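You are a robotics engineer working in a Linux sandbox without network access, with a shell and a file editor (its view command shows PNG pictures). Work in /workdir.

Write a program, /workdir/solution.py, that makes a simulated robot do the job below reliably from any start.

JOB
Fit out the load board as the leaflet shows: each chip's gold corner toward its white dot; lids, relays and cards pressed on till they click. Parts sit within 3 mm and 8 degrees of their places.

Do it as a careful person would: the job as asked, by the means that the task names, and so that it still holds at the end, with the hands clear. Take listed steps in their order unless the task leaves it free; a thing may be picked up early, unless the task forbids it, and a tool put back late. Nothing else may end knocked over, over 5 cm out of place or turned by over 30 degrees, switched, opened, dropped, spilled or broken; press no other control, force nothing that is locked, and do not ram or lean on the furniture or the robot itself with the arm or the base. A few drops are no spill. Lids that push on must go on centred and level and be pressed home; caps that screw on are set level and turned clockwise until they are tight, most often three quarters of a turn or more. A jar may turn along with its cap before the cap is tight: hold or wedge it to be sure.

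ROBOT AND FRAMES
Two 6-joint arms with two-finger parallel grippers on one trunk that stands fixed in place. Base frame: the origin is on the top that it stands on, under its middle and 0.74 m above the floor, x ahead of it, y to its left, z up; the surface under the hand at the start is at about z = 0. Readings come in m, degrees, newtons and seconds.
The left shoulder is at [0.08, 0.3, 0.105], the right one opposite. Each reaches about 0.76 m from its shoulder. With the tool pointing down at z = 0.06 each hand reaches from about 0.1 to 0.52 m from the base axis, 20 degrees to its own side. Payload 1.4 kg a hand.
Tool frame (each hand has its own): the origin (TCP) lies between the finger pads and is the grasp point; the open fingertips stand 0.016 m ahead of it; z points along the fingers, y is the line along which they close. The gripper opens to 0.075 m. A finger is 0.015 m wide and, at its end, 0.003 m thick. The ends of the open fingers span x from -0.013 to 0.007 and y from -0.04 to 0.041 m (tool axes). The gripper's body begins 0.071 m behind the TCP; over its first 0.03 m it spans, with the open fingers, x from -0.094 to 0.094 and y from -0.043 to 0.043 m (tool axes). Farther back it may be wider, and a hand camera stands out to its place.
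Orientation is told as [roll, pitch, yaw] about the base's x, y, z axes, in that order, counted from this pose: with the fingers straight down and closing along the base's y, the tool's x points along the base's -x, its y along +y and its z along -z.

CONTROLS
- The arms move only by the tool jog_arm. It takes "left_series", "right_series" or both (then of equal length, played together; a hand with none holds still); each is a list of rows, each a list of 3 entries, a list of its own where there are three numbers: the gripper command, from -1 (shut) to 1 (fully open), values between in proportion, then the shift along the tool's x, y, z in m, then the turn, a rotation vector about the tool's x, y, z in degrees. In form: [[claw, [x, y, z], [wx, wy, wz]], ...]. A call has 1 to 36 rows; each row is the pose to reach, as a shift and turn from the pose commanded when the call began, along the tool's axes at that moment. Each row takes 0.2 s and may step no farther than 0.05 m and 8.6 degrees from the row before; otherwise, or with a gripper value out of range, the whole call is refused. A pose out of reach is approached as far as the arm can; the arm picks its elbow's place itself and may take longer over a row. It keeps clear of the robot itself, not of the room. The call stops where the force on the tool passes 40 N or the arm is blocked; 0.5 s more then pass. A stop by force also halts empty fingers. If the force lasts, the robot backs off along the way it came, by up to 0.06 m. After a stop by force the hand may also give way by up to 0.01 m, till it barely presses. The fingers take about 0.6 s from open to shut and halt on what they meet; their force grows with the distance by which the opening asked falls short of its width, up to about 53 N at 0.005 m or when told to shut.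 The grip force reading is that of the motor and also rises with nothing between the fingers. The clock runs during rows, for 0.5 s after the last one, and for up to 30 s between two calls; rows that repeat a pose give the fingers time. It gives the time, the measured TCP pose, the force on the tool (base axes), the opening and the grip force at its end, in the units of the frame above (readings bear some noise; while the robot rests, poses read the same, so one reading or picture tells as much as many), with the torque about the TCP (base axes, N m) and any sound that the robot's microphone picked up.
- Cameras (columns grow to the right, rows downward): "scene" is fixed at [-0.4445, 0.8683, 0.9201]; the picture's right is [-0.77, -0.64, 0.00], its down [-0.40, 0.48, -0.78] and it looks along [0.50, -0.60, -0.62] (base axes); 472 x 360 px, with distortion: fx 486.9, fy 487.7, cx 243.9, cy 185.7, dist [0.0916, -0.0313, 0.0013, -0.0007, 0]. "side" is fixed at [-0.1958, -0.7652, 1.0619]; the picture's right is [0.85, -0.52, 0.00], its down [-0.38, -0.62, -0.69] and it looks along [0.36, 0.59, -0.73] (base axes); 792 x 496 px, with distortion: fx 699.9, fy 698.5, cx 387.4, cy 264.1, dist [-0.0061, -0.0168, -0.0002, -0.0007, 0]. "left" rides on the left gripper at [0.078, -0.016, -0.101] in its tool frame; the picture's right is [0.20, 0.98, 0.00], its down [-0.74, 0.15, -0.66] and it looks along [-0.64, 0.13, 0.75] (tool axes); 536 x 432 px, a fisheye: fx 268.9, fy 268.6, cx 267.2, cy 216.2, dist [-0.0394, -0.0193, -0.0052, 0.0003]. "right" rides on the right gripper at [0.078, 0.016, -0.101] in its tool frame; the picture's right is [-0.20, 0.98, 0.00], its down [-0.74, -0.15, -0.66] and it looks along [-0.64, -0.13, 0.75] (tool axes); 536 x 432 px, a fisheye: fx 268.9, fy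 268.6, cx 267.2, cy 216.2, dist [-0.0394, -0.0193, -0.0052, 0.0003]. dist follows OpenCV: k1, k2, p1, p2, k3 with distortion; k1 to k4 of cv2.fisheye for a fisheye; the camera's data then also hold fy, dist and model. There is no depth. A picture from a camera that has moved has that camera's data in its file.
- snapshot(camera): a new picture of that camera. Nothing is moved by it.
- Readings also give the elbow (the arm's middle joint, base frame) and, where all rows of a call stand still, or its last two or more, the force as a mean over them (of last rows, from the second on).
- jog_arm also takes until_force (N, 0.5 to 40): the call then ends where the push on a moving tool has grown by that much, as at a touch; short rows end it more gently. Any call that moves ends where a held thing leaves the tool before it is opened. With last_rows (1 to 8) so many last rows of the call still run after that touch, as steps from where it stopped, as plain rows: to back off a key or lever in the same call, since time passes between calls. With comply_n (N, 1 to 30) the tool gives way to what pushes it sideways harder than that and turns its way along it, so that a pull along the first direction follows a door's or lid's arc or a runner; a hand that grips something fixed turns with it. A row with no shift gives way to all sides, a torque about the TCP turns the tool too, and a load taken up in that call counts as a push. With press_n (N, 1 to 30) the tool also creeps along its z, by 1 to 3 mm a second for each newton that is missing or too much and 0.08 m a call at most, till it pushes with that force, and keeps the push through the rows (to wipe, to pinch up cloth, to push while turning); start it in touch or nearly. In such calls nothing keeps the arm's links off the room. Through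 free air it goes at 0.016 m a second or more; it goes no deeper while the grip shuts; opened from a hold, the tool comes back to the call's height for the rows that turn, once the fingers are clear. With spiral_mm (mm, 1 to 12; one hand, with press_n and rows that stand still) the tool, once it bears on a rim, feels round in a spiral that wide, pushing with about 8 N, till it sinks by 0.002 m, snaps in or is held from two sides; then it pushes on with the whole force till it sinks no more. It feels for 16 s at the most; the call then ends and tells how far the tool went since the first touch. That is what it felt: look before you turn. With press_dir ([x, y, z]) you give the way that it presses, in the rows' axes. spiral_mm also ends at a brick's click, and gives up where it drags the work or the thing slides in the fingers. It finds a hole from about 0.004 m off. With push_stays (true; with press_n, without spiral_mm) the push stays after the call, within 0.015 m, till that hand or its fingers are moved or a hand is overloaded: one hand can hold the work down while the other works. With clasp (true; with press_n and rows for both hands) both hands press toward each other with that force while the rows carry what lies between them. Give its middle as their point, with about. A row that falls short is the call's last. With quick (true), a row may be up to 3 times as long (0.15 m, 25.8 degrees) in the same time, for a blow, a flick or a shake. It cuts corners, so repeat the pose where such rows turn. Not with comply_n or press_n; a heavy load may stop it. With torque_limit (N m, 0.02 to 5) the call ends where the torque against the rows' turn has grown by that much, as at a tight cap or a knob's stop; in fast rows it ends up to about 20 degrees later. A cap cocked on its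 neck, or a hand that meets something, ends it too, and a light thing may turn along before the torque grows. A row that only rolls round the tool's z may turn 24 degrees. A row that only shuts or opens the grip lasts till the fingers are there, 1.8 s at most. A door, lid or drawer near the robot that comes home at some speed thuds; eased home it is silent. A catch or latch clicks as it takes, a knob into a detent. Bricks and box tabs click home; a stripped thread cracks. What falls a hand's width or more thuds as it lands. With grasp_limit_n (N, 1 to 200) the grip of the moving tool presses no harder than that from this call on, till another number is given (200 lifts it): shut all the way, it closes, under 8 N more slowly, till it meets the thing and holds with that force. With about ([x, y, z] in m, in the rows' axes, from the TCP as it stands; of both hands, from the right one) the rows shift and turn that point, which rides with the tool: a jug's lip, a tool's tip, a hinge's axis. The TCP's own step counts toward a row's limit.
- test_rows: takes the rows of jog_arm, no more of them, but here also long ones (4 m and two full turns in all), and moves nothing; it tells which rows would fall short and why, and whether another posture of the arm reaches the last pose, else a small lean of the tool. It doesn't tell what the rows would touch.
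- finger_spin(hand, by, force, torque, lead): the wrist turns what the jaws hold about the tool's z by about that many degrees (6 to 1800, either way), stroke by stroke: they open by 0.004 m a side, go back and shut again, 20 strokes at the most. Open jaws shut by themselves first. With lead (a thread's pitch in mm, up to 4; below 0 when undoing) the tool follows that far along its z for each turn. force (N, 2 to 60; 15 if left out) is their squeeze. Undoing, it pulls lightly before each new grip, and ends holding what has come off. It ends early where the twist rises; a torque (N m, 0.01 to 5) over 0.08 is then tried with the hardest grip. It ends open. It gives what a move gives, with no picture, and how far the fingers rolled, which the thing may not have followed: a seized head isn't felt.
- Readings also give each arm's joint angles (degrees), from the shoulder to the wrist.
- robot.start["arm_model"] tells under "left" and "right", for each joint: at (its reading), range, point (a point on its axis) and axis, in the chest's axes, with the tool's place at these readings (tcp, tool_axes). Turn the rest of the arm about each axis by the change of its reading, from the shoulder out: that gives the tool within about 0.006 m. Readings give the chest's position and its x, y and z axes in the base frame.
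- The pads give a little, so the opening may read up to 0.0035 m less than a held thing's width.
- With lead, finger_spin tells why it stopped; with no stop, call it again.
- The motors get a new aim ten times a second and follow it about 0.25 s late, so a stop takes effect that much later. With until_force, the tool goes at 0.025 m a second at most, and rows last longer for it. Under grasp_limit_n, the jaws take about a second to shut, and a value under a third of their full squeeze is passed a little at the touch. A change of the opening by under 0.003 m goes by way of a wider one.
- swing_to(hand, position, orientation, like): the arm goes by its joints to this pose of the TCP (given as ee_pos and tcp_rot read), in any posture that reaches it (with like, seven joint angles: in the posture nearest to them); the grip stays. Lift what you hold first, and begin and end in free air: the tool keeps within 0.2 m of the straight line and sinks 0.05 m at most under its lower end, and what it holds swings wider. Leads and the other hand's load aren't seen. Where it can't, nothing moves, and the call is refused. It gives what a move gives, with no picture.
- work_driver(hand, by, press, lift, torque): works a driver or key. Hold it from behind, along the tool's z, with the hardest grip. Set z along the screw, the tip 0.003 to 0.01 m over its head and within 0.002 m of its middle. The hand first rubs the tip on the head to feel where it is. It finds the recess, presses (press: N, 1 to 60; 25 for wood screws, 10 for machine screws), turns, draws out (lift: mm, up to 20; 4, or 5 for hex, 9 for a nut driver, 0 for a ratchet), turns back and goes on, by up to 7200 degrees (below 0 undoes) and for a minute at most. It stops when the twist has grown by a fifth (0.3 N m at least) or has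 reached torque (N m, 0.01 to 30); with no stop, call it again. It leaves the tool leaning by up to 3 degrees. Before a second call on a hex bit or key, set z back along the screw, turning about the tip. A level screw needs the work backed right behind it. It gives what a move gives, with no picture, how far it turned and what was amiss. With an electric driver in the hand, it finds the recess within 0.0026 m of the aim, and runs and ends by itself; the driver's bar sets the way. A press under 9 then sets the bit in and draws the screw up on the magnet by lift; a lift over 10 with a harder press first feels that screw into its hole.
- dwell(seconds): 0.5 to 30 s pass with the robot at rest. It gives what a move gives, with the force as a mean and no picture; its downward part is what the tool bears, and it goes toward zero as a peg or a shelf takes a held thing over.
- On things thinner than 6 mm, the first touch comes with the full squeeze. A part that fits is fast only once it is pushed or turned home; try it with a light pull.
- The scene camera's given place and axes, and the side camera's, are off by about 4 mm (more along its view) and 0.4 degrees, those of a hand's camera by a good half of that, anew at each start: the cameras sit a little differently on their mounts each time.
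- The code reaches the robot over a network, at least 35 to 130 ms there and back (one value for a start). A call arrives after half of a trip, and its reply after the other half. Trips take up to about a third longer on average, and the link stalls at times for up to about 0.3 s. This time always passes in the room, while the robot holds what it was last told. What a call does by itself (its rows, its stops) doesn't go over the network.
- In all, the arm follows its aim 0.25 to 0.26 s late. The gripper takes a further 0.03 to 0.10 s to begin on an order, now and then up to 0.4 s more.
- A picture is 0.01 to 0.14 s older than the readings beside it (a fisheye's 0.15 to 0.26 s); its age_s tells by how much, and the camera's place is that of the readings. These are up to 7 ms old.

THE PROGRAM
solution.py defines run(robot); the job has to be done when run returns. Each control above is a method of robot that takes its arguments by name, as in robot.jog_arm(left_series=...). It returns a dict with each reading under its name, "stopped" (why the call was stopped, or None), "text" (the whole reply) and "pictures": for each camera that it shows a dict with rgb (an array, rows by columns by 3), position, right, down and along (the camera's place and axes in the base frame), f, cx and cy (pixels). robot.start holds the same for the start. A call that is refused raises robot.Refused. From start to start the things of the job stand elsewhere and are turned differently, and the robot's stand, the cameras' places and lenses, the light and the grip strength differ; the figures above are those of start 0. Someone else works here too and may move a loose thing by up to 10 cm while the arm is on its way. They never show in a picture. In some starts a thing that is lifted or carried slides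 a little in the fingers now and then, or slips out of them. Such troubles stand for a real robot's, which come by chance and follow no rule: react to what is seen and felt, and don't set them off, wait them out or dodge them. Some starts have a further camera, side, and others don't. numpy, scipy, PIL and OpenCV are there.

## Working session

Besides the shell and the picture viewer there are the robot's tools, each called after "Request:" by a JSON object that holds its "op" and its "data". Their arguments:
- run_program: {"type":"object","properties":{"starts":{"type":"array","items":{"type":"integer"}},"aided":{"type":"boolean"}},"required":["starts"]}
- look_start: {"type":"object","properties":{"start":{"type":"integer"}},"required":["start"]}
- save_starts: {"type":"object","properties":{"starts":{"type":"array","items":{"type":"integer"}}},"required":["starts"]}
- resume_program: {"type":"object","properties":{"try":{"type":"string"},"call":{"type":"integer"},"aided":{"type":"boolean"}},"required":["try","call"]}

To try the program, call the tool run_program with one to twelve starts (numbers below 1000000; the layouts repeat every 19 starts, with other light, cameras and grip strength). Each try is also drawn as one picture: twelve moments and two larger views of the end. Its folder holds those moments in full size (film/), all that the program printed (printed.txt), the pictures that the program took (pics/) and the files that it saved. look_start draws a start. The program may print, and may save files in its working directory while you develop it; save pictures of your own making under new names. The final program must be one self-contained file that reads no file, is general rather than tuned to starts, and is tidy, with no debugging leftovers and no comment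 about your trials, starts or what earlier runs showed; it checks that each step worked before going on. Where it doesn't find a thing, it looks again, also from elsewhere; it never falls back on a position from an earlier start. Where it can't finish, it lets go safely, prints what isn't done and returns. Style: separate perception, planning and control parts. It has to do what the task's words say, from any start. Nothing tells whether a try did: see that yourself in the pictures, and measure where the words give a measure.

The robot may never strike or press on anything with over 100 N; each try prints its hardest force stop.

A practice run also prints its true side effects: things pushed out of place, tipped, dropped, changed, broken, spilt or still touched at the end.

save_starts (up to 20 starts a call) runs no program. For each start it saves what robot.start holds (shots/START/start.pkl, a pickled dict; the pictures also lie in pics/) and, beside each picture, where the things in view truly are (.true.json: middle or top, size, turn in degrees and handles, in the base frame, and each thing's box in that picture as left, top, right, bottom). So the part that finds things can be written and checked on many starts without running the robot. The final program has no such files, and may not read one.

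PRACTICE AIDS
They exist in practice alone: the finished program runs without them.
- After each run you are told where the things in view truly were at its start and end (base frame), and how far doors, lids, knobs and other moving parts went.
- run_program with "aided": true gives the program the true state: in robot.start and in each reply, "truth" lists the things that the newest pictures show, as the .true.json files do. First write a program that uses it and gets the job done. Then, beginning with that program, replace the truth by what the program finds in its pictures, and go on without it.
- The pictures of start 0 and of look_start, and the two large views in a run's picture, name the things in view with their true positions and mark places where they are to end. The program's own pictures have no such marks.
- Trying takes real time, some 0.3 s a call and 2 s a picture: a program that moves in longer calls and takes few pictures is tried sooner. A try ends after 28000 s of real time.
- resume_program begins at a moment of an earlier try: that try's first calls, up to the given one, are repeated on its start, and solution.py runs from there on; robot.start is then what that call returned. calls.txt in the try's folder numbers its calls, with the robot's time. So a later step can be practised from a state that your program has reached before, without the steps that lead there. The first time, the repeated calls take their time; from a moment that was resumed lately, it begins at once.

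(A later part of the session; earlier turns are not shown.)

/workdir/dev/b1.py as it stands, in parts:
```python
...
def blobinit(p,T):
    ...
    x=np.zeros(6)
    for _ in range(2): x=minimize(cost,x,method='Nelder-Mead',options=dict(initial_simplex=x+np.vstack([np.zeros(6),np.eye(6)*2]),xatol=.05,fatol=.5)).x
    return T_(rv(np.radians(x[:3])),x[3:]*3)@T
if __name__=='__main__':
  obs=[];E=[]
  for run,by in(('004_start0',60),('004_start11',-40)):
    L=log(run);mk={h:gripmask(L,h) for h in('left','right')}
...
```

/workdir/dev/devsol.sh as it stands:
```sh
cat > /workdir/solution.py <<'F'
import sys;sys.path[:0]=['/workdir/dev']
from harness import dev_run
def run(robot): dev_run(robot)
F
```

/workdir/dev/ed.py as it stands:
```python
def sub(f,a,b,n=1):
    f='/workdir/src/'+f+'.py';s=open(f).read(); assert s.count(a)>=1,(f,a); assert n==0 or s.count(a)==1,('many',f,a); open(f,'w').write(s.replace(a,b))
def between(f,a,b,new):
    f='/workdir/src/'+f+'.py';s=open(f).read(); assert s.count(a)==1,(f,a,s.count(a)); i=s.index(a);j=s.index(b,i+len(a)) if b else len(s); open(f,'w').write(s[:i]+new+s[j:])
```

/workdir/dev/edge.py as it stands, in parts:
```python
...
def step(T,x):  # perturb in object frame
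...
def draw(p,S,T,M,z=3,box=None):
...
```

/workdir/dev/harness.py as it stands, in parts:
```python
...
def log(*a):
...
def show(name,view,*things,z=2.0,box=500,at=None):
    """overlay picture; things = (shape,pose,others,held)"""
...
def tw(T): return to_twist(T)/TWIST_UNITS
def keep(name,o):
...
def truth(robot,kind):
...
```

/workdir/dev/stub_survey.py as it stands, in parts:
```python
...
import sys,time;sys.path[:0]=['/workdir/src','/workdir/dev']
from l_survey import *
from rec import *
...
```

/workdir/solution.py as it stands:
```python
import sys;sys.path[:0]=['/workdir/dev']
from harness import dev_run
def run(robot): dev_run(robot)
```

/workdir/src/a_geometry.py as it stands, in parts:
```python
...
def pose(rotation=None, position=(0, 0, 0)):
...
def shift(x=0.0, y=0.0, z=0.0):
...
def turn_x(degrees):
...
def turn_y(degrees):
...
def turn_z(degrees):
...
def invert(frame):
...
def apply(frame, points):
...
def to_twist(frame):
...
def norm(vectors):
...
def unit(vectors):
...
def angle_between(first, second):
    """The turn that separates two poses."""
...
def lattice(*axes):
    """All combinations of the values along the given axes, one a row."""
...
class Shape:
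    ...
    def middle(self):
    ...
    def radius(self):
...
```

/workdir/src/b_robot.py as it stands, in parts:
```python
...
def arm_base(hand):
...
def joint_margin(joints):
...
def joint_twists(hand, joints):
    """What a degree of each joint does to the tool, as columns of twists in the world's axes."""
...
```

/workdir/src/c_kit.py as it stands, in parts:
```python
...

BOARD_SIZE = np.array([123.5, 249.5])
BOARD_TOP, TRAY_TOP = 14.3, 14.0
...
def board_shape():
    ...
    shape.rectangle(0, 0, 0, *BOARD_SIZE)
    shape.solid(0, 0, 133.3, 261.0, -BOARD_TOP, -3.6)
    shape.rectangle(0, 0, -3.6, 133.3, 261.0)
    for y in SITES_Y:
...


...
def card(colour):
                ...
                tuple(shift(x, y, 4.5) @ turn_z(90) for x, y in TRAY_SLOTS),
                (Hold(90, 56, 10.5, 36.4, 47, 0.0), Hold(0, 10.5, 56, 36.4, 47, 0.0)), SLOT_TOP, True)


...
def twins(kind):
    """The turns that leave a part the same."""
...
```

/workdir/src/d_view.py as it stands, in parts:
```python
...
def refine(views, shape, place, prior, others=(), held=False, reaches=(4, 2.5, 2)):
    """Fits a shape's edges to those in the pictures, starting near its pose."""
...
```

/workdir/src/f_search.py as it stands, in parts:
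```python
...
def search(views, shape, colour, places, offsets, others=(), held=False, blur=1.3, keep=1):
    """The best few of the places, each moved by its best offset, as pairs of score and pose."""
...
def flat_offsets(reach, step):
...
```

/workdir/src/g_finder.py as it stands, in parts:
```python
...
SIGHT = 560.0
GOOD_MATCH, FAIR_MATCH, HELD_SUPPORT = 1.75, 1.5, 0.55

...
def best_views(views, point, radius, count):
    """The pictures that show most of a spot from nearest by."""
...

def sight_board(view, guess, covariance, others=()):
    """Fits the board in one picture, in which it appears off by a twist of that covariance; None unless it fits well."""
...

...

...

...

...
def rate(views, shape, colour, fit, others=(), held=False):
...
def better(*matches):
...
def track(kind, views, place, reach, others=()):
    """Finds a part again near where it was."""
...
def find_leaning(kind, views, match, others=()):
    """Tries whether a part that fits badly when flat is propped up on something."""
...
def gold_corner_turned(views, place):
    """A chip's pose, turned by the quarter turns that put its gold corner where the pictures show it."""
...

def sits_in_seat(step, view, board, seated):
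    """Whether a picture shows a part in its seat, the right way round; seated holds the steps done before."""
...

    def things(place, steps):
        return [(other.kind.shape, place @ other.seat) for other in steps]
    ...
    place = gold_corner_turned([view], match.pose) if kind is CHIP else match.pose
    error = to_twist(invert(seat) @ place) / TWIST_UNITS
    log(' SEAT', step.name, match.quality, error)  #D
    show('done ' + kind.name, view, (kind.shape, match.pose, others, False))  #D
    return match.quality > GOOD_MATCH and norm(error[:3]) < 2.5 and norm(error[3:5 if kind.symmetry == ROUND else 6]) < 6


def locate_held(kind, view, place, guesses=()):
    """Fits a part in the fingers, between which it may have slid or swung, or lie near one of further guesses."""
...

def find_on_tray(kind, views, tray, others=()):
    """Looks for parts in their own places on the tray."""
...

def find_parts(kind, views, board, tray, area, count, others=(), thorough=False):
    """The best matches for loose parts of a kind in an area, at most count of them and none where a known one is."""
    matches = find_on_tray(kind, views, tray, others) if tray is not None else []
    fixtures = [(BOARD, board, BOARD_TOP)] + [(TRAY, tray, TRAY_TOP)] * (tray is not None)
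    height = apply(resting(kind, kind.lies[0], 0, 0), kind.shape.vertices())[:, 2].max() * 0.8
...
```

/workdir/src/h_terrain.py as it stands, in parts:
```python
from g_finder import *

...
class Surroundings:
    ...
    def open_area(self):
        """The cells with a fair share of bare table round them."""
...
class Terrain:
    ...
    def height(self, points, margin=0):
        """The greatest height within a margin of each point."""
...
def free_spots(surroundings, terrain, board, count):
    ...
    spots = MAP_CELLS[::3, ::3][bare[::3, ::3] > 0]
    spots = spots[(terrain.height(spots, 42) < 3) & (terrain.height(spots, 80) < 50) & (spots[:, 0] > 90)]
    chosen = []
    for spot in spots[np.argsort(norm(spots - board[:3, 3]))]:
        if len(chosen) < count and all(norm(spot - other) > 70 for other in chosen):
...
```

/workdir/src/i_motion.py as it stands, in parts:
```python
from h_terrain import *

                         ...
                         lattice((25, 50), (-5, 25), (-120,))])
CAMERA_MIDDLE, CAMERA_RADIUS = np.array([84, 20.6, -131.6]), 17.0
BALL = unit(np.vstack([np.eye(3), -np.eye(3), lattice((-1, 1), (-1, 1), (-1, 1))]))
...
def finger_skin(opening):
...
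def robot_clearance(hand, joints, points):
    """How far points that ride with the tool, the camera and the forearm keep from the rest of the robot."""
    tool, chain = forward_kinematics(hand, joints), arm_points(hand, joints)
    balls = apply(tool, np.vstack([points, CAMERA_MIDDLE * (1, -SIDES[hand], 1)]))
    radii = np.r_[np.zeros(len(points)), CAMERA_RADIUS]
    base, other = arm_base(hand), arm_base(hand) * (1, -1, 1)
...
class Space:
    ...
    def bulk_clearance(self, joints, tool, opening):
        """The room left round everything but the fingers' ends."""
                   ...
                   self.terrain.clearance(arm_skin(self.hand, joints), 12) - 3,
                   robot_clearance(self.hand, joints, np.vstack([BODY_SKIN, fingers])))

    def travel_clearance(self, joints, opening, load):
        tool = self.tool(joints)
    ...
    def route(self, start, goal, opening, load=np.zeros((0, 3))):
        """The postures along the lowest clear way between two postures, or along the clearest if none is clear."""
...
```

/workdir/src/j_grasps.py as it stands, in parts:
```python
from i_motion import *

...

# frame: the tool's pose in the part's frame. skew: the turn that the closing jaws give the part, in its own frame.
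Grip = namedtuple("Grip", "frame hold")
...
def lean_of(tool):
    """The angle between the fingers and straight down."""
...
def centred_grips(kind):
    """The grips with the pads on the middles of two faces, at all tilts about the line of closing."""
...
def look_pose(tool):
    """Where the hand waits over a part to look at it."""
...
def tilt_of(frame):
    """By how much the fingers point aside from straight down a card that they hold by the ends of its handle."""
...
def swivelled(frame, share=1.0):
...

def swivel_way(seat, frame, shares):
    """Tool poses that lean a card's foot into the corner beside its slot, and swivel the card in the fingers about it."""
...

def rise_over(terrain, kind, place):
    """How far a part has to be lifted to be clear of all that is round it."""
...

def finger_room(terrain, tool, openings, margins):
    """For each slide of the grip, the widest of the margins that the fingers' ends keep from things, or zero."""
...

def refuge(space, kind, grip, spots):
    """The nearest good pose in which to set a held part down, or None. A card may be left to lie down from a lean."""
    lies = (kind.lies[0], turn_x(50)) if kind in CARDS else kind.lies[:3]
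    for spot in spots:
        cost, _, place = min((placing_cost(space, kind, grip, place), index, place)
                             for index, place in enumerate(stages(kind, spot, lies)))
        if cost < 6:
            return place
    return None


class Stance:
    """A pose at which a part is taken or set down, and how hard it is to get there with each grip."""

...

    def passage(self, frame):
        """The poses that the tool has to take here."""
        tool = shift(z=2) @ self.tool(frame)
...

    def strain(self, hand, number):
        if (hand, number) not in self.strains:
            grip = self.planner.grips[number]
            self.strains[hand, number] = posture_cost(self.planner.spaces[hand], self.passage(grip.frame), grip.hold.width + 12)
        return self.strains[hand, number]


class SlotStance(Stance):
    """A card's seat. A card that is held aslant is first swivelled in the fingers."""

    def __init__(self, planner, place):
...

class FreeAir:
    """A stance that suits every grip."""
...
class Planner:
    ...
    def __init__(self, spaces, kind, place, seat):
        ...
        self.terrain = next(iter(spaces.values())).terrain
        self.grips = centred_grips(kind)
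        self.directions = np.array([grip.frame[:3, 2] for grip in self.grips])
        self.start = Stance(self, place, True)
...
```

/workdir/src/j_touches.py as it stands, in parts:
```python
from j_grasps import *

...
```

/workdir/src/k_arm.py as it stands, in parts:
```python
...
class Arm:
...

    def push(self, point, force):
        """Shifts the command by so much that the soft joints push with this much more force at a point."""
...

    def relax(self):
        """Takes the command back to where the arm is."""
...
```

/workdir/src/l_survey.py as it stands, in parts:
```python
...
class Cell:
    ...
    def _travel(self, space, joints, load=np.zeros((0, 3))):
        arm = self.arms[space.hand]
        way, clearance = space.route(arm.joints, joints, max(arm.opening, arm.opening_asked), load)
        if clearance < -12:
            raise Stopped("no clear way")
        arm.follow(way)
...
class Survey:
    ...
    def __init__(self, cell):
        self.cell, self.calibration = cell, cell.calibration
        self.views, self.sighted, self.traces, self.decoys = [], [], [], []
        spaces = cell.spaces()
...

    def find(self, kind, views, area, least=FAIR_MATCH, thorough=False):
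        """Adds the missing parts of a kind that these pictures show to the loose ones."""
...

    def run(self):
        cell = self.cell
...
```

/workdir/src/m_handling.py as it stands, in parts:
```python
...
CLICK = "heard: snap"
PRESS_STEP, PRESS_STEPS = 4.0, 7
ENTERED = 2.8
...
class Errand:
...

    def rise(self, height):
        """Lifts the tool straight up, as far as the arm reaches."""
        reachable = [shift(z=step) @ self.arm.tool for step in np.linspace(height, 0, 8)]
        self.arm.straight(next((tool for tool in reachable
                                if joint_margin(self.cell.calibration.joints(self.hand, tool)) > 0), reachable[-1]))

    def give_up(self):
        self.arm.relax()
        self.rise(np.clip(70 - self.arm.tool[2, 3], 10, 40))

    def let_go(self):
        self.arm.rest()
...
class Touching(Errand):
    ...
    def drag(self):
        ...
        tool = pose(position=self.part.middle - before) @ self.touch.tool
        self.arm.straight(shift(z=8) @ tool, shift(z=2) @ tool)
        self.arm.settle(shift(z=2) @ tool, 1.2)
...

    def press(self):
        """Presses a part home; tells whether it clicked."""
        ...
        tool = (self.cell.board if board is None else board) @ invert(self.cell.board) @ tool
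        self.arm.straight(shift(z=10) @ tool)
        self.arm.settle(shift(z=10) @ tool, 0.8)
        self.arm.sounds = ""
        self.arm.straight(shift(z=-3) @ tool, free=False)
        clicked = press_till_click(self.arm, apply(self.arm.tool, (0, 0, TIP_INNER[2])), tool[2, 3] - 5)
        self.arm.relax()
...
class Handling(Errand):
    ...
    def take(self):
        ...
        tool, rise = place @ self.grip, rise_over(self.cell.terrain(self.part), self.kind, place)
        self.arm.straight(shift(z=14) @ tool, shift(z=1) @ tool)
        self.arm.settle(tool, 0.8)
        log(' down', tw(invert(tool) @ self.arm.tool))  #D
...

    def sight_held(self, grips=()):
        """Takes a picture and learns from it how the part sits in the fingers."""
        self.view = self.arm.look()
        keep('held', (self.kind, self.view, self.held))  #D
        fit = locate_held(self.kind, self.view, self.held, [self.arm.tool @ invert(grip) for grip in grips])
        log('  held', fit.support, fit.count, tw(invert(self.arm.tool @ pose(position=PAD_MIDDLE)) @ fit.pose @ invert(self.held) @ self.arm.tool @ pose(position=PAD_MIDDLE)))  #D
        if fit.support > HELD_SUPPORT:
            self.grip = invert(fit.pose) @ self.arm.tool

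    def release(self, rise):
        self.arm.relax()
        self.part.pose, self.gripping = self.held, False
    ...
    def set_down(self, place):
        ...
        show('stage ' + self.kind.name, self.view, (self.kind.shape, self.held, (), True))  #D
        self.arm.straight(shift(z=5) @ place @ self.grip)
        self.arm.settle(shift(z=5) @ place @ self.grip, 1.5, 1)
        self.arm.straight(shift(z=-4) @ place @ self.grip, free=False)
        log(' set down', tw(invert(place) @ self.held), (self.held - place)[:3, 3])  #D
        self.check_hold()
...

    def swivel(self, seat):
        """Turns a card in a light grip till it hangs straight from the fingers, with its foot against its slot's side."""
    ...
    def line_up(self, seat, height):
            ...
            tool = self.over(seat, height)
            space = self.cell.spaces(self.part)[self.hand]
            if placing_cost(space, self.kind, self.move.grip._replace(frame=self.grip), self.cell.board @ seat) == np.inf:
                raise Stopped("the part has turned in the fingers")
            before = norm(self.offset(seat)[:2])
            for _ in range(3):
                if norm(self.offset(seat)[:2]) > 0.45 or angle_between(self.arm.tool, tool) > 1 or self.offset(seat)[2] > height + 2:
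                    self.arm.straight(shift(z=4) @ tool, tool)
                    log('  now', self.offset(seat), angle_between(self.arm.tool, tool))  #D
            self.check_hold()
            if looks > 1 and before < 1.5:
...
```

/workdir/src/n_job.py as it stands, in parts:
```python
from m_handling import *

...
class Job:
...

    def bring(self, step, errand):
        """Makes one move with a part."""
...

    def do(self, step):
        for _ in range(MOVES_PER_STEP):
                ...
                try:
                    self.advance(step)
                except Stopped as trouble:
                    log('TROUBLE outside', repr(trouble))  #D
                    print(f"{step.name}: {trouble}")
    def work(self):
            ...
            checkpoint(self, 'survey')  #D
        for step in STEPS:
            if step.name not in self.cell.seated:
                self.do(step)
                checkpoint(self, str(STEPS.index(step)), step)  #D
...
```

```bash
cd /workdir; rm -rf /workdir/dev/bak; mkdir -p dev/bak; cp -r src dev/bak/src3; cat > dev/t.py <<'F'
from ed import *
# in-hand fit
between('g_finder','def locate_held(','def find_on_tray(','''def locate_held(kind, view, place, others, guesses=()):
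    """Fits a part in the fingers: where it was, unless it fits clearly better slid or swung, or near one of the guesses."""
    pads = view.tool @ pose(position=PAD_MIDDLE)

    def fitted(guess):
        fit = refine([view], kind.shape, guess, Prior(guess, pads, (1.5, 0.3, 1.5, 0.4, 0.7, 0.4)), others, held=True)
        return rate([view], kind.shape, kind.colour, fit, others, held=True)

    def searched(places, reach, count):
        slides = lattice(np.arange(-reach, reach + 0.1), [0], np.arange(-0.6 * reach, reach + 1.1)) @ pads[:3, :3].T
        return [fitted(guess) for _, guess in search([view], kind.shape, kind.colour, places, slides, others, True, keep=count)]

    def surprise(before, after):
        slide = apply(after @ invert(before), pads[:3, 3]) - pads[:3, 3]
        return 0.12 + 0.03 * norm(slide[:2]) + 0.01 * abs(slide[2]) + 0.015 * angle_between(before, after)

    match = better(fitted(place), *(searched(guesses, 4, len(guesses)) if guesses else []))
    if match.quality < GOOD_MATCH + 0.3:
        moved = searched([pads @ turn_y(tilt) @ invert(pads) @ match.pose for tilt in range(-24, 25, 3)], 9, 7)
        moved += [fitted(shift(z=-drop) @ match.pose) for drop in (2, 4, 7)]
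        match = max(match, *moved, key=lambda other: other.quality - (other is not match) * surprise(match.pose, other.pose))
    return match


''')
sub('g_finder','GOOD_MATCH, FAIR_MATCH, HELD_SUPPORT = 1.75, 1.5, 0.55','GOOD_MATCH, FAIR_MATCH, POOR_MATCH = 1.75, 1.5, 1.25')
between('m_handling','    def sight_held(','    def release(','''    def sight_held(self, grips=()):
        """Takes a picture and learns from it how the part sits in the fingers."""
        self.view = self.arm.look()
        keep('held', (self.kind, self.view, self.held))  #D
        match = locate_held(self.kind, self.view, self.held, [(BOARD, self.board)] + self.cell.seated_things(self.board),
                            [self.arm.tool @ invert(grip) for grip in grips])
        log('  held', match.quality, 0, tw(invert(self.arm.tool @ pose(position=PAD_MIDDLE)) @ match.pose @ invert(self.held) @ self.arm.tool @ pose(position=PAD_MIDDLE)))  #D
        if match.quality > POOR_MATCH:
            self.grip = invert(match.pose) @ self.arm.tool

''')
# kit
sub('c_kit','BOARD_SIZE = np.array([123.5, 249.5])','BOARD_SIZE, BASE_SIZE = np.array([123.5, 249.5]), np.array([133.3, 261.0])')
sub('c_kit','133.3, 261.0, -BOARD_TOP','*BASE_SIZE, -BOARD_TOP')
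sub('c_kit','-3.6, 133.3, 261.0)','-3.6, *BASE_SIZE)')
sub('c_kit','(Hold(90, 56, 10.5, 36.4, 47, 0.0), Hold(0, 10.5, 56, 36.4, 47, 0.0))','(Hold(90, 56, 10.5, 36.4, 47, 0.0), Hold(0, 10.5, 56, 36.4, 47, 4.0))')
# walls
sub('j_grasps','''# frame: the tool's pose''','''# The corners on and round the board in which a card's foot may be set, with y pointing out of the wall.
WALLS = ([turn_z(turn) @ shift(y=SLOTS_Y[0] + SLOT_SIDE) for turn in (0, 180)]
         + [turn_z(turn) @ shift(y=BASE_SIZE[1] / 2, z=-BOARD_TOP) for turn in (0, 180)]
         + [turn_z(turn) @ shift(x, BASE_SIZE[0] / 2, -BOARD_TOP) for turn in (90, -90) for x in (-90, 0, 90)])

# frame: the tool's pose''')
between('j_grasps','def swivel_way(','def rise_over(','''def swivel_way(wall, frame, shares):
    """Tool poses that lean a card's foot into the corner under a wall, and swivel the card in the fingers about it."""
    tilt = tilt_of(frame)
    foot = wall @ shift(z=1.5) @ turn_z(0 if tilt > 0 else 180)
    return [foot @ turn_x((share - 1) * tilt / 2) @ swivelled(frame, share) for share in shares]


''')
sub('j_grasps','''def finger_room(''','''def swivel_cost(space, kind, wall, frame):
    """How hard it is to swivel a card against a wall."""
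    shares, outline, width = (0, 0.35, 0.7, 1), kind.shape.outline(), kind.holds[0].width
    way = swivel_way(wall, frame, shares)
    points = [apply(tool, np.vstack([finger_skin(width), apply(invert(swivelled(frame, share)), outline[outline[:, 2] > 20])]))
              for tool, share in zip(way, shares)]
    floor = apply(wall, lattice(np.linspace(-34, 34, 7), (6, 14, 22), [2]))
    if space.terrain.clearance(np.vstack(points), 4) < 4 or space.terrain.clearance(floor, 1) < 0:
        return np.inf
    return posture_cost(space, way + [shift(z=LIFT + 6) @ way[0], shift(z=LIFT) @ way[-1]], width)


def best_wall(space, kind, frame):
    """The cost of swivelling a card at the wall that suits its grip best, and that wall in the board's frame."""
    best = (np.inf, None)
    for index, wall in enumerate(WALLS):
        if best[0] > 0.1 * index:
            best = min(best, (0.1 * index + swivel_cost(space, kind, space.calibration.board @ wall, frame), wall),
                       key=lambda option: option[0])
    return best


def finger_room(''')
between('j_grasps','''    def passage(self, frame):
        way = swivel_way''','class FreeAir','''    def strain(self, hand, number):
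        frame, strain, swivels = self.planner.grips[number].frame, super().strain(hand, number), self.planner.swivels
        if strain == np.inf or abs(tilt_of(frame)) <= SLIGHT_TILT:
            return strain
        if (hand, number) not in swivels:
            swivels[hand, number] = best_wall(self.planner.spaces[hand], self.planner.kind, frame)[0]
        return strain + swivels[hand, number]


''')
between('j_grasps','''    def passage(self, frame):
        """The poses''','class SlotStance','''    def strain(self, hand, number):
        if (hand, number) not in self.strains:
            grip = self.planner.grips[number]
            tool = shift(z=2) @ self.tool(grip.frame)
            passage = [tool, shift(z=self.rise + 4) @ tool] + [look_pose(tool)] * self.taking
            self.strains[hand, number] = posture_cost(self.planner.spaces[hand], passage, grip.hold.width + 12)
        return self.strains[hand, number]


''')
sub('j_grasps','''        self.grips = centred_grips(kind)
''','''        self.grips, self.swivels = centred_grips(kind), {}
''')
between('j_grasps','def refuge(','class Stance','''def refuge(space, kind, grip, spots):
    """A good pose close by in which to set a held part down, or None. A card may be left to lie down from a lean."""
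    lies = (kind.lies[0], turn_x(50)) if kind in CARDS else kind.lies[:3]
    best, limit = None, 8.0
    for remoteness, spot in zip(itertools.count(0, 0.4), spots):
        for place in stages(kind, spot, lies) if remoteness < limit else ():
            cost = remoteness + 1 - place[2, :3] @ lies[0][2, :3] + placing_cost(space, kind, grip, place)
            if cost < limit:
                best, limit = place, cost
    return best


''')
between('m_handling','    def swivel(','    def sight_board(','''    def swivel(self):
        """Turns a card in a light grip till it hangs straight from the fingers, with its foot against a wall."""
        cost, wall = best_wall(self.cell.spaces(self.part)[self.hand], self.kind, self.grip)
        log('  wall', cost, None if wall is None else wall[:3, 3])  #D
        if wall is None:
            raise Stopped("there is no room to stand the card up")
        start = swivel_way(self.board @ wall, self.grip, [0])[0]
        self.carry(shift(z=LIFT + 4) @ start @ invert(self.grip))
        self.sight_held()
        self.sight_board()
        show('before swivel', self.view, (self.kind.shape, self.held, (), True), (BOARD, self.board, self.cell.seated_things(self.board) + [(self.kind.shape, self.held)], False), z=1.6)  #D
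        shares, away, tilt = np.linspace(0, 1, 12), (self.board @ wall)[:3, 1], abs(tilt_of(self.grip))
        way = swivel_way(self.board @ wall, self.grip, shares)
        self.arm.straight(pose(position=5 * away - 2 * DOWN) @ way[0])
        self.arm.set_opening(0, grasp_limit_n=LIGHT_GRIP)
        log('  loosened', self.offset(wall), self.arm.opening, self.arm.reply[self.hand + '_grip_force'])  #D
        try:
            self.arm.straight(*[pose(position=-4 * away + (7 - 10 * share) * DOWN) @ tool
                                for tool, share in zip(way, shares)], free=False)
            log('  swung', (self.arm.tool - way[-1])[:3, 3], self.arm.opening, self.arm.reply[self.hand + '_grip_force'])  #D
            self.arm.relax()
        finally:
            self.arm.set_opening(0, grasp_limit_n=FULL_GRIP)
        grips = [swivelled(self.grip, share) for share in np.arange(1 + 20 / max(tilt, 10), -0.1, -4 / max(tilt, 10))]
        self.grip = swivelled(self.grip)
        self.arm.straight(*[pose(position=5 * away - height * DOWN) @ self.arm.tool for height in (4, 20)])
        self.sight_held(grips)
        log('  tilt', tilt_of(self.grip), apply(self.grip, PAD_MIDDLE), 'true', truth(self.arm.robot, self.kind))  #D
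        show('after swivel', self.view, (self.kind.shape, self.held, (), True), z=2.5)  #D
        self.check_hold()
        if abs(tilt_of(self.grip)) > tilt / 2:
            self.cell.mishaps[self.hand].append(start)

''')
sub('m_handling','''        for _ in range(2):
            if self.kind in CARDS and abs(tilt_of(self.grip)) > SLIGHT_TILT:
                self.swivel(seat)
        self.aim = self.move.goal @ self.grip
''','''        for _ in range(3):
            if self.kind in CARDS and abs(tilt_of(self.grip)) > SLIGHT_TILT:
                self.swivel()
        self.aim = self.move.goal @ self.grip
''')
sub('m_handling','''            space = self.cell.spaces(self.part)[self.hand]
            if placing_cost(space, self.kind, self.move.grip._replace(frame=self.grip), self.cell.board @ seat) == np.inf:
''','''            space = self.cell.spaces(self.part)[self.hand]
            if not space.admits(space.joints(self.over(seat, 0)), self.width):
''')
sub('i_motion','''    def travel_clearance(''','''    def admits(self, joints, opening):
        """Whether a posture can be taken at all, with no room to spare."""
        return joint_margin(joints) > -0.5 and self.bulk_clearance(joints, self.tool(joints), opening) > -5

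    def travel_clearance(''')
sub('i_motion','robot_clearance(self.hand, joints, np.vstack([BODY_SKIN, fingers])))','robot_clearance(self.hand, joints, np.vstack([BODY_SKIN, fingers])) - 5)')
sub('i_motion','CAMERA_MIDDLE, CAMERA_RADIUS = np.array([84, 20.6, -131.6]), 17.0','CAMERA_BALLS, CAMERA_RADIUS = np.array([(84, 20.6, -131.6), (80, 17, -108)]), 17.0')
sub('i_motion','''np.vstack([points, CAMERA_MIDDLE * (1, -SIDES[hand], 1)]))
    radii = np.r_[np.zeros(len(points)), CAMERA_RADIUS]''','''np.vstack([points, CAMERA_BALLS * (1, -SIDES[hand], 1)]))
    radii = np.r_[np.zeros(len(points)), CAMERA_RADIUS, CAMERA_RADIUS]''')
sub('l_survey','''        way, clearance = space.route(arm.joints, joints, max(arm.opening, arm.opening_asked), load)
        if clearance < -12:
''','''        opening = max(arm.opening, arm.opening_asked)
        way, clearance = space.route(arm.joints, joints, opening, load)
        if clearance < -10 or not space.admits(joints, opening):
''')
sub('h_terrain','''    spots = spots[(terrain.height(spots, 42) < 3) & (terrain.height(spots, 80) < 50) & (spots[:, 0] > 90)]
''','''    spots = spots[(terrain.height(spots, 42) < 3) & (terrain.height(spots, 80) < 50) & (spots[:, 0] > 90)]
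    spots = spots[np.min([norm((spots - arm_base(hand))[:, :2]) for hand in SIDES], 0) > 170]
''')
between('m_handling','    def rise(self, height):','    def give_up(self):\n        self.arm.relax()\n        self.rise(np.clip','''    def rise(self, height):
        """Lifts the tool straight up, as far as the arm reaches."""
        def reaches(tool):
            joints = self.cell.calibration.joints(self.hand, tool)
            return min(joint_margin(joints), robot_clearance(self.hand, joints, np.vstack([BODY_SKIN, fingers]))) > 0

        fingers = finger_skin(self.arm.opening)
        tools = [shift(z=step) @ self.arm.tool for step in np.linspace(height, 0, 8)]
        self.arm.straight(next(filter(reaches, tools), tools[-1]))

''')
# gentle approach
sub('m_handling','''        self.arm.straight(shift(z=14) @ tool, shift(z=1) @ tool)
''','''        self.arm.straight(shift(z=14) @ tool, shift(z=7) @ tool, shift(z=3) @ tool, shift(z=1) @ tool)
''')
sub('m_handling','''        self.arm.straight(shift(z=5) @ place @ self.grip)
        self.arm.settle(shift(z=5) @ place @ self.grip, 1.5, 1)
        self.arm.straight(shift(z=-4) @ place @ self.grip, free=False)
''','''        self.arm.straight(shift(z=9) @ place @ self.grip)
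        self.arm.settle(shift(z=9) @ place @ self.grip, 2, 1)
        self.arm.straight(shift(z=-4) @ place @ self.grip, step=3, free=False)
''')
# drag
between('k_arm','    def push(self, point, force):','    def relax(','''    def deflection(self, point, force):
        """By how much the command has to lead the soft joints for them to push with a force at a point."""
        return np.r_[force, np.cross(point, force)] @ joint_twists(self.hand, self.readings) / JOINT_STIFFNESS

    def push(self, point, force):
        """Pushes with this much more force at a point."""
        self.send([self.command + share * self.deflection(point, force) for share in (0.5, 1, 1)])

''')
between('m_handling','''        self.arm.straight(shift(z=8) @ tool, shift(z=2) @ tool)''','''        self.arm.relax()
        self.rise(LIFT + 10)

    def press''','''        self.arm.straight(shift(z=12) @ tool, shift(z=5) @ tool)
        self.arm.settle(shift(z=5) @ tool, 1.2)
        self.arm.straight(shift(z=-3) @ tool, step=3, free=False)
        log(' touched', tw(invert(tool) @ self.arm.tool), self.arm.reply[self.hand + '_wrist_force'])  #D
        self.part.pose = pose(position=self.draw(tool, way) * unit(way)) @ self.part.pose
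''')
sub('m_handling','''    def press(self):''','''    def draw(self, start, way):
        """Bears lightly on the part and pulls as hard as it takes to move it along a way; tells how far it went."""
        done, pull = 0.0, 2.0
        while done < norm(way) - 3 and pull < 2 * DRAG_FORCE:
            tool = pose(position=min(done + 14, norm(way) + 2) * unit(way)) @ start
            lead = self.arm.deflection(apply(self.arm.tool, (0, 0, TIP_INNER[2])), DRAG_FORCE * DOWN + pull * unit(way))
            self.arm.follow([self.cell.calibration.joints(self.hand, tool) + lead], free=False)
            before, done = done, (self.arm.tool - start)[:3, 3] @ unit(way)
            pull += 1.0 * (done < before + 8)
            log(' dragged', done, pull, (self.arm.tool - start)[:3, 3], way, self.arm.reply[self.hand + '_wrist_force'])  #D
        return done

    def press(self):''')
sub('m_handling','PRESS_STEP, PRESS_STEPS = 4.0, 7','PRESS_STEP, PRESS_STEPS, DRAG_FORCE = 4.0, 7, 4.5')
F
cd dev; python t.py; cat > t.py <<'F'
from harness import *
h='left';q=np.array([87.5,4.7,130.6,77.8,-41.7,-49.4]);print(robot_clearance(h,q,BODY_SKIN))
F
python t.py; cat g3.py
```

```text
-0.7384228348253714
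from g1 import *
def cards(a):
    c,vs=world(int(a));out=[]
    c.loose=[p for p in c.loose if 'card' in p.kind.name];c.seated={s.name:s for s in STEPS[:14]}
    for st in STEPS[14:]:
        for p in [p for p in c.loose if p.kind is st.kind][:1]:
            out.append(solve(c,p,st));c.loose.remove(p);c.seated[st.name]=st
    print(a,' | '.join(out),flush=True)
if __name__=='__main__':
    from multiprocessing import Pool
    Pool(2).map(cards,sys.argv[1:] or [str(i) for i in range(19)],1)
```

```bash
cd /workdir/dev; cat > t.py <<'F'
from ed import *
sub('m_handling','''        self.arm.straight(shift(z=10) @ tool)
        self.arm.settle(shift(z=10) @ tool, 0.8)
        self.arm.sounds = ""
        self.arm.straight(shift(z=-3) @ tool, free=False)
''','''        self.arm.straight(shift(z=14) @ tool)
        self.arm.settle(shift(z=14) @ tool, 0.8)
        self.arm.sounds = ""
        self.arm.straight(shift(z=-3) @ tool, step=3, free=False)
''')
between('g_finder','def sits_in_seat(','    def things(place, steps):','''def in_place(kind, place, seat):
    """Whether a part's pose is that of a seat."""
    tilt = np.degrees(np.arccos(np.clip(place[2, :3] @ seat[2, :3], -1, 1)))
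    turn = tilt if kind.symmetry == ROUND else min(angle_between(place, seat @ twin) for twin in twins(kind))
    return norm(place[:3, 3] - seat[:3, 3]) < 2.5 and turn < 6


def sits_in_seat(step, view, board, seated):
    """Whether a picture shows a part in its seat, the right way round; seated holds the steps done before."""
    kind = step.kind

''')
sub('g_finder','''    error = to_twist(invert(seat) @ place) / TWIST_UNITS
    log(' SEAT', step.name, match.quality, error)  #D''','''    log(' SEAT', step.name, match.quality, tw(invert(seat) @ place))  #D''')
sub('g_finder','''norm(error[:3]) < 2.5 and norm(error[3:5 if kind.symmetry == ROUND else 6]) < 6''','in_place(kind, place, seat)')
sub('g_finder','''def find_on_tray(''','''def find_again(kind, views, place, others):
    """Looks for a part about where it was last, though perhaps askew."""
    views = best_views(views, apply(place, kind.shape.middle()), kind.shape.radius(), 3)
    if not views:
        return NO_MATCH
    match = find_leaning(kind, views, track(kind, views, place, 6, others), others)
    return match._replace(pose=gold_corner_turned(views, match.pose)) if kind is CHIP else match


def find_on_tray(''')
sub('g_finder','''def find_parts(kind, views, board, tray, area, count, others=(), thorough=False):
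    """The best matches for loose parts of a kind in an area, at most count of them and none where a known one is."""
    matches = find_on_tray(kind, views, tray, others) if tray is not None else []
''','''def find_parts(kind, views, board, tray, area, count, others=(), thorough=False, last_place=None):
    """The best matches for loose parts of a kind in an area, at most count of them and none where a known one is."""
    matches = find_on_tray(kind, views, tray, others) if tray is not None else []
    matches += [find_again(kind, views, last_place, others)] if last_place is not None else []
''')
between('l_survey','    def find(self, kind','    def run(self):','''    def find(self, kind, views, area, least=FAIR_MATCH, **options):
        """Adds the missing parts of a kind that these pictures show to the loose ones."""
        cell = self.cell
        matches = find_parts(kind, views, cell.board, cell.tray, area, cell.missing(kind), cell.things() + self.decoys, **options)
        log(' find', kind.name, [(round(float(m.quality), 2), apply(m.pose, kind.shape.middle()).round().tolist(), round(float(m.pose[2, 2]), 2)) for m in matches]) if options or any(m.quality < GOOD_MATCH for m in matches) or len(matches) < cell.missing(kind) else 0  #D
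        cell.loose += [Part(kind, match.pose) for match in matches if match.quality > least]

    def hunt(self, kind, last_place=None, views=()):
        """Looks for the missing parts of a kind: in the pictures at hand, round a last place, then all over the table."""
        cell, views = self.cell, list(views)
        rounds = [(self.work_area(), 14, True, GOOD_MATCH), (self.work_area(), 0, True, FAIR_MATCH)]
        if last_place is not None:
            spot = apply(last_place, kind.shape.middle()) * (1, 1, 0)
            near, distances = spot + flat_offsets(130, 26), norm(MAP_CELLS - spot)
            rounds = [(near, 0, distances < 140, GOOD_MATCH), (near, 3, distances < 170, GOOD_MATCH)] + rounds
        for wanted, count, area, least in rounds:
            if cell.missing(kind) and count:
                views += self.overlook(wanted, count, views)
            if cell.missing(kind) and views:
                self.find(kind, views, area & cell.surroundings.open_area(), least, thorough=True, last_place=last_place)
        if cell.missing(kind):
            self.decoys = []
        self.map_surroundings()

    def seek(self, part, view):
        """Looks for a part that is not where it was thought to be. A place that has misled twice is passed over."""
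        if any(norm(part.middle - spot) < 12 for spot in self.misses):
            self.decoys.append((part.kind.shape, part.pose))
        self.misses.append(part.middle)
        self.cell.loose.remove(part)
        self.hunt(part.kind, part.pose, [view])

''')
sub('l_survey','self.views, self.sighted, self.traces, self.decoys = [], [], [], []','self.views, self.sighted, self.traces, self.misses, self.decoys = [], [], [], [], []')
between('n_job','    def bring(self, step, errand):','    def do(self, step):','''    def record(self, step, part):
        self.cell.loose.remove(part)
        self.cell.seated[step.name] = step

    def bring(self, step, errand):
        """Makes one move with a part."""
        part, move = errand.part, errand.move
        if not errand.approach():
            return
        errand.take()
        if not move.final:
            errand.set_down(move.goal)
            part.detours += 1
            return
        clicked = errand.seat(step) or (step.kind.clicks and self.press_home(step, part))
        if clicked: sits_in_seat(step, errand.arm.look(), self.cell.board, list(self.cell.seated.values()))  #D
        if not clicked and not self.confirm(step, errand.arm.look()):
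            raise Lost(f"the {step.kind.name} does not sit in its seat")
        self.record(step, part)

    def adopt(self, step):
        """Takes a step as done if its part has been found in its seat."""
        for part in self.cell.loose:
            if part.kind is step.kind and in_place(step.kind, part.pose, self.cell.board @ step.seat):
                log('ADOPT', step.name)  #D
                if step.kind.clicks:
                    self.press_home(step, part)
                self.record(step, part)
                return True
        return False

    def advance(self, step):
        """Makes the next move toward a step, and recovers if it goes wrong."""
        part, action = self.choose(step)
        if part is None:
            log('NO PLAN', [p.middle for p in self.cell.loose if p.kind is step.kind])  #D
            self.cell.loose = [other for other in self.cell.loose if other.kind is not step.kind]
            self.survey.hunt(step.kind)
            return
        log(step.name, 'at', part.middle.round(), action.hand, round(action.cost, 1), 'DRAG %s' % action.way if isinstance(action, Touch) else ('final' if action.final else 'stage %s' % action.goal[:3, 3].round(), round(lean_of(part.pose @ action.skew @ action.grip.frame)), round(lean_of(action.goal @ action.grip.frame)), action.grip.hold.width, action.opening))  #D
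        errand = (Touching if isinstance(action, Touch) else Handling)(self.cell, part, action)
        try:
            if isinstance(action, Touch):
                errand.drag()
            else:
                self.bring(step, errand)
        except (Stopped, Lost) as trouble:
            log('TROUBLE', repr(trouble), truth(errand.arm.robot, step.kind))  #D
            self.recover(errand, trouble)

    def recover(self, errand, trouble):
        """Clears the hand, and looks for the part if it is no longer known where it is."""
        lost = False
        for way_out in (errand.give_up, errand.give_up, errand.let_go, errand.give_up):
            lost = lost or isinstance(trouble, Lost) or errand.dropped
            if not lost:
                self.cell.mishaps[errand.hand].append(errand.aim)
            try:
                way_out()
                break
            except (Stopped, Lost) as further:
                log('TROUBLE again', repr(further))  #D
                trouble = further
        if lost:
            self.survey.seek(errand.part, errand.arm.look())

''')
sub('n_job','''                try:
                    self.advance(step)
''','''                try:
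                    if not self.adopt(step):
                        self.advance(step)
''')
sub('n_job','''        for step in STEPS:
            if step.name not in self.cell.seated:
''','''        for step in STEPS * 2:
            if step.name not in self.cell.seated:
''')
F
python t.py; python g3.py 2>&1 | cut -c1-260; cat g1.py
```

```text
1 car r1.3(7/7,g16) l3.6(14/67,g16)[4s] | car r3.3(14/67,g16)
0 car DRAGr2.5(14,[ 0. 95.]) l3.2(36/45,g16)[9s] | car l2.9(6/75,g16)
2 car DRAGr2.8(14,[-82.  47.]) r0.7(0/0,g16) r1.9(7/75,g16)[7s] | car r2.7(7/90,g16)
4 car l1.1(7/7,g16) l1.7(0/82,g16)[3s] | car l2.8(35/45,g16)
3 car r1.7(0/0,g16) l2.0(7/75,g16)[9s] | car r0.8(1/0,g16) l2.0(7/75,g16)[3s]
6 car l2.2(7/75,g16) | car DRAGr1.0(0,[ 30. -18.]) r0.8(7/0,g16) l2.0(7/75,g16)[18s]
7 car l2.3(6/75,g16) | car r1.9(12/0,g6) l3.1(7/75,g16)[6s]
8 car r2.6(7/90,g16) | car r0.8(7/7,g16) r2.2(22/59,g16)[5s]
5 car DRAGl1.3(0,[-35.   0.]) l3.1(9/90,g16)[43s] | car l2.0(23/22,g16) l2.0(7/75,g16)[4s]
9 car l2.5(36/45,g16) | car DRAGr1.6(14,[-56. -33.]) r1.0(5/7,g16) l2.0(7/75,g16)[16s]
10 car l3.4(7/90,g16)[3s] | car l4.2(37/37,g16) l2.0(7/75,g16)[4s]
11 car r2.9(23/22,g16) l3.3(22/59,g16)[3s] | car r1.0(6/7,g16) r3.9(37/45,g16)
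13 car r3.5(35/45,g16) | car r2.6(35/45,g16)
12 car l3.2(1/0,g10) l1.7(0/82,g16)[12s] | car DRAGl1.1(0,[18. 30.]) l3.5(7/90,g16)[11s]
15 car r0.7(0/0,g16) l2.5(7/75,g16)[5s] | car l3.1(5/75,g16)
16 car l0.8(11/7,g16) | car l2.2(1/0,g16) l2.0(7/75,g16)[6s]
17 car l1.6(7/75,g16) | car l2.6(36/45,g16)
18 car r1.0(1/0,g16) l3.4(22/59,g16)[3s] | car r0.9(16/7,g16) r2.8(22/59,g16)[4s]
14 car DRAGl3.3(0,[-35.   0.]) DRAGl1.5(0,[ -0. -65.]) l1.9(0/22,g16) l1.7(0/82,g16)[70s] | car l1.6(12/14,g16) l2.0(7/75,g16)[4s]
from f5 import *
KN={k.name:k for k in KINDS}
def world(s):
    vs,ex=load_views(f'sv/{s}.pkl');cal=ex['cal'];su,known=pickle.load(open(f'sv/su{s}.pkl','rb'));tr,found=pickle.load(open(f'sv/found{s}.pkl','rb'))
    c=Cell.__new__(Cell);c.calibration=cal;c.surroundings=su;c.heights=su.heights(cal.board);c.tray=tr.pose;c.seated={};c.felt=[];c.loose=[Part(KN[n],m.pose) for n,ok,m in found];c.mishaps={h:[] for h in SIDES}
    c.hands=[h for h in SIDES if cal.knows(h)]
    return c,vs
def solve(c,p,st):
    txt='';t=time.time()
    for hop in range(5):
        sp={h:x for h,x in c.spaces(p).items() if h in c.hands};P=Planner(sp,p.kind,p.pose,c.board@st.seat);spots=free_spots(c.surroundings,P.terrain,c.board,16)
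        per=[c.tray@h for h in CHIP.homes if P.terrain.height((c.tray@h)[:3,3])<24] if p.kind is CHIP else []
        m=P.next_move(spots,per,hop)
        if m is None or (P.pick_cost>HARD_PICK and P.pick_cost<np.inf):
            d=plan_drag(P,spots)
            if d: txt+=' DRAG%s%.1f(%d,%s)'%(d.hand[0],d.cost,lean_of(d.tool),d.way[:2].round());p.pose=pose(position=d.way)@p.pose;continue
        if m is None: txt+=' NONE@%d,%d'%tuple(p.middle[:2]);break
        txt+=' %s%.1f(%d/%d,g%d%s)'%(m.hand[0],m.cost,lean_of(p.pose@m.skew@m.grip.frame),lean_of(m.goal@m.grip.frame),m.opening-m.grip.hold.width,'' if angle_between(m.skew,np.eye(4))<1 else ' skew%d'%angle_between(m.skew,np.eye(4)))
        p.pose=m.goal
        if m.final: break
    return st.kind.name.split()[-1][:3]+txt+('[%ds]'%(time.time()-t) if time.time()-t>3 else '')
def one(a):
    s,*xy=map(int,a.split(','));c,vs=world(s);out=[];t0=time.time()
    if xy:
        p=min(c.loose,key=lambda p:norm(p.middle[:2]-xy));print(a,solve(c,p,[st for st in STEPS if st.kind is p.kind][-1]),flush=True);return
    for st in STEPS:
        for p in [p for p in c.loose if p.kind is st.kind][:1]:
            r=solve(c,p,st);c.loose.remove(p);c.seated[st.name]=st
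            if r.count('(')>1 or '[' in r or 'NONE' in r: out.append(r)
    print(s,round(time.time()-t0),'s:',' | '.join(out),flush=True)
if __name__=='__main__':
    from multiprocessing import Pool
    Pool(2).map(one,sys.argv[1:] or [str(i) for i in range(19)],1)
```

```bash
cd /workdir; sh dev/devsol.sh; python dev/build.py /tmp/built.py; free -m; df -h /workdir | tail -1
```

```text
used once: ['PLAY', 'SAG']
unknown: set()
lines 2776 long [2557]
               total        used        free      shared  buff/cache   available
Mem:            3984         348        3471          13         383        3635
Swap:              0           0           0
/dev/vda        252G  2.8G   79G   4% /
```

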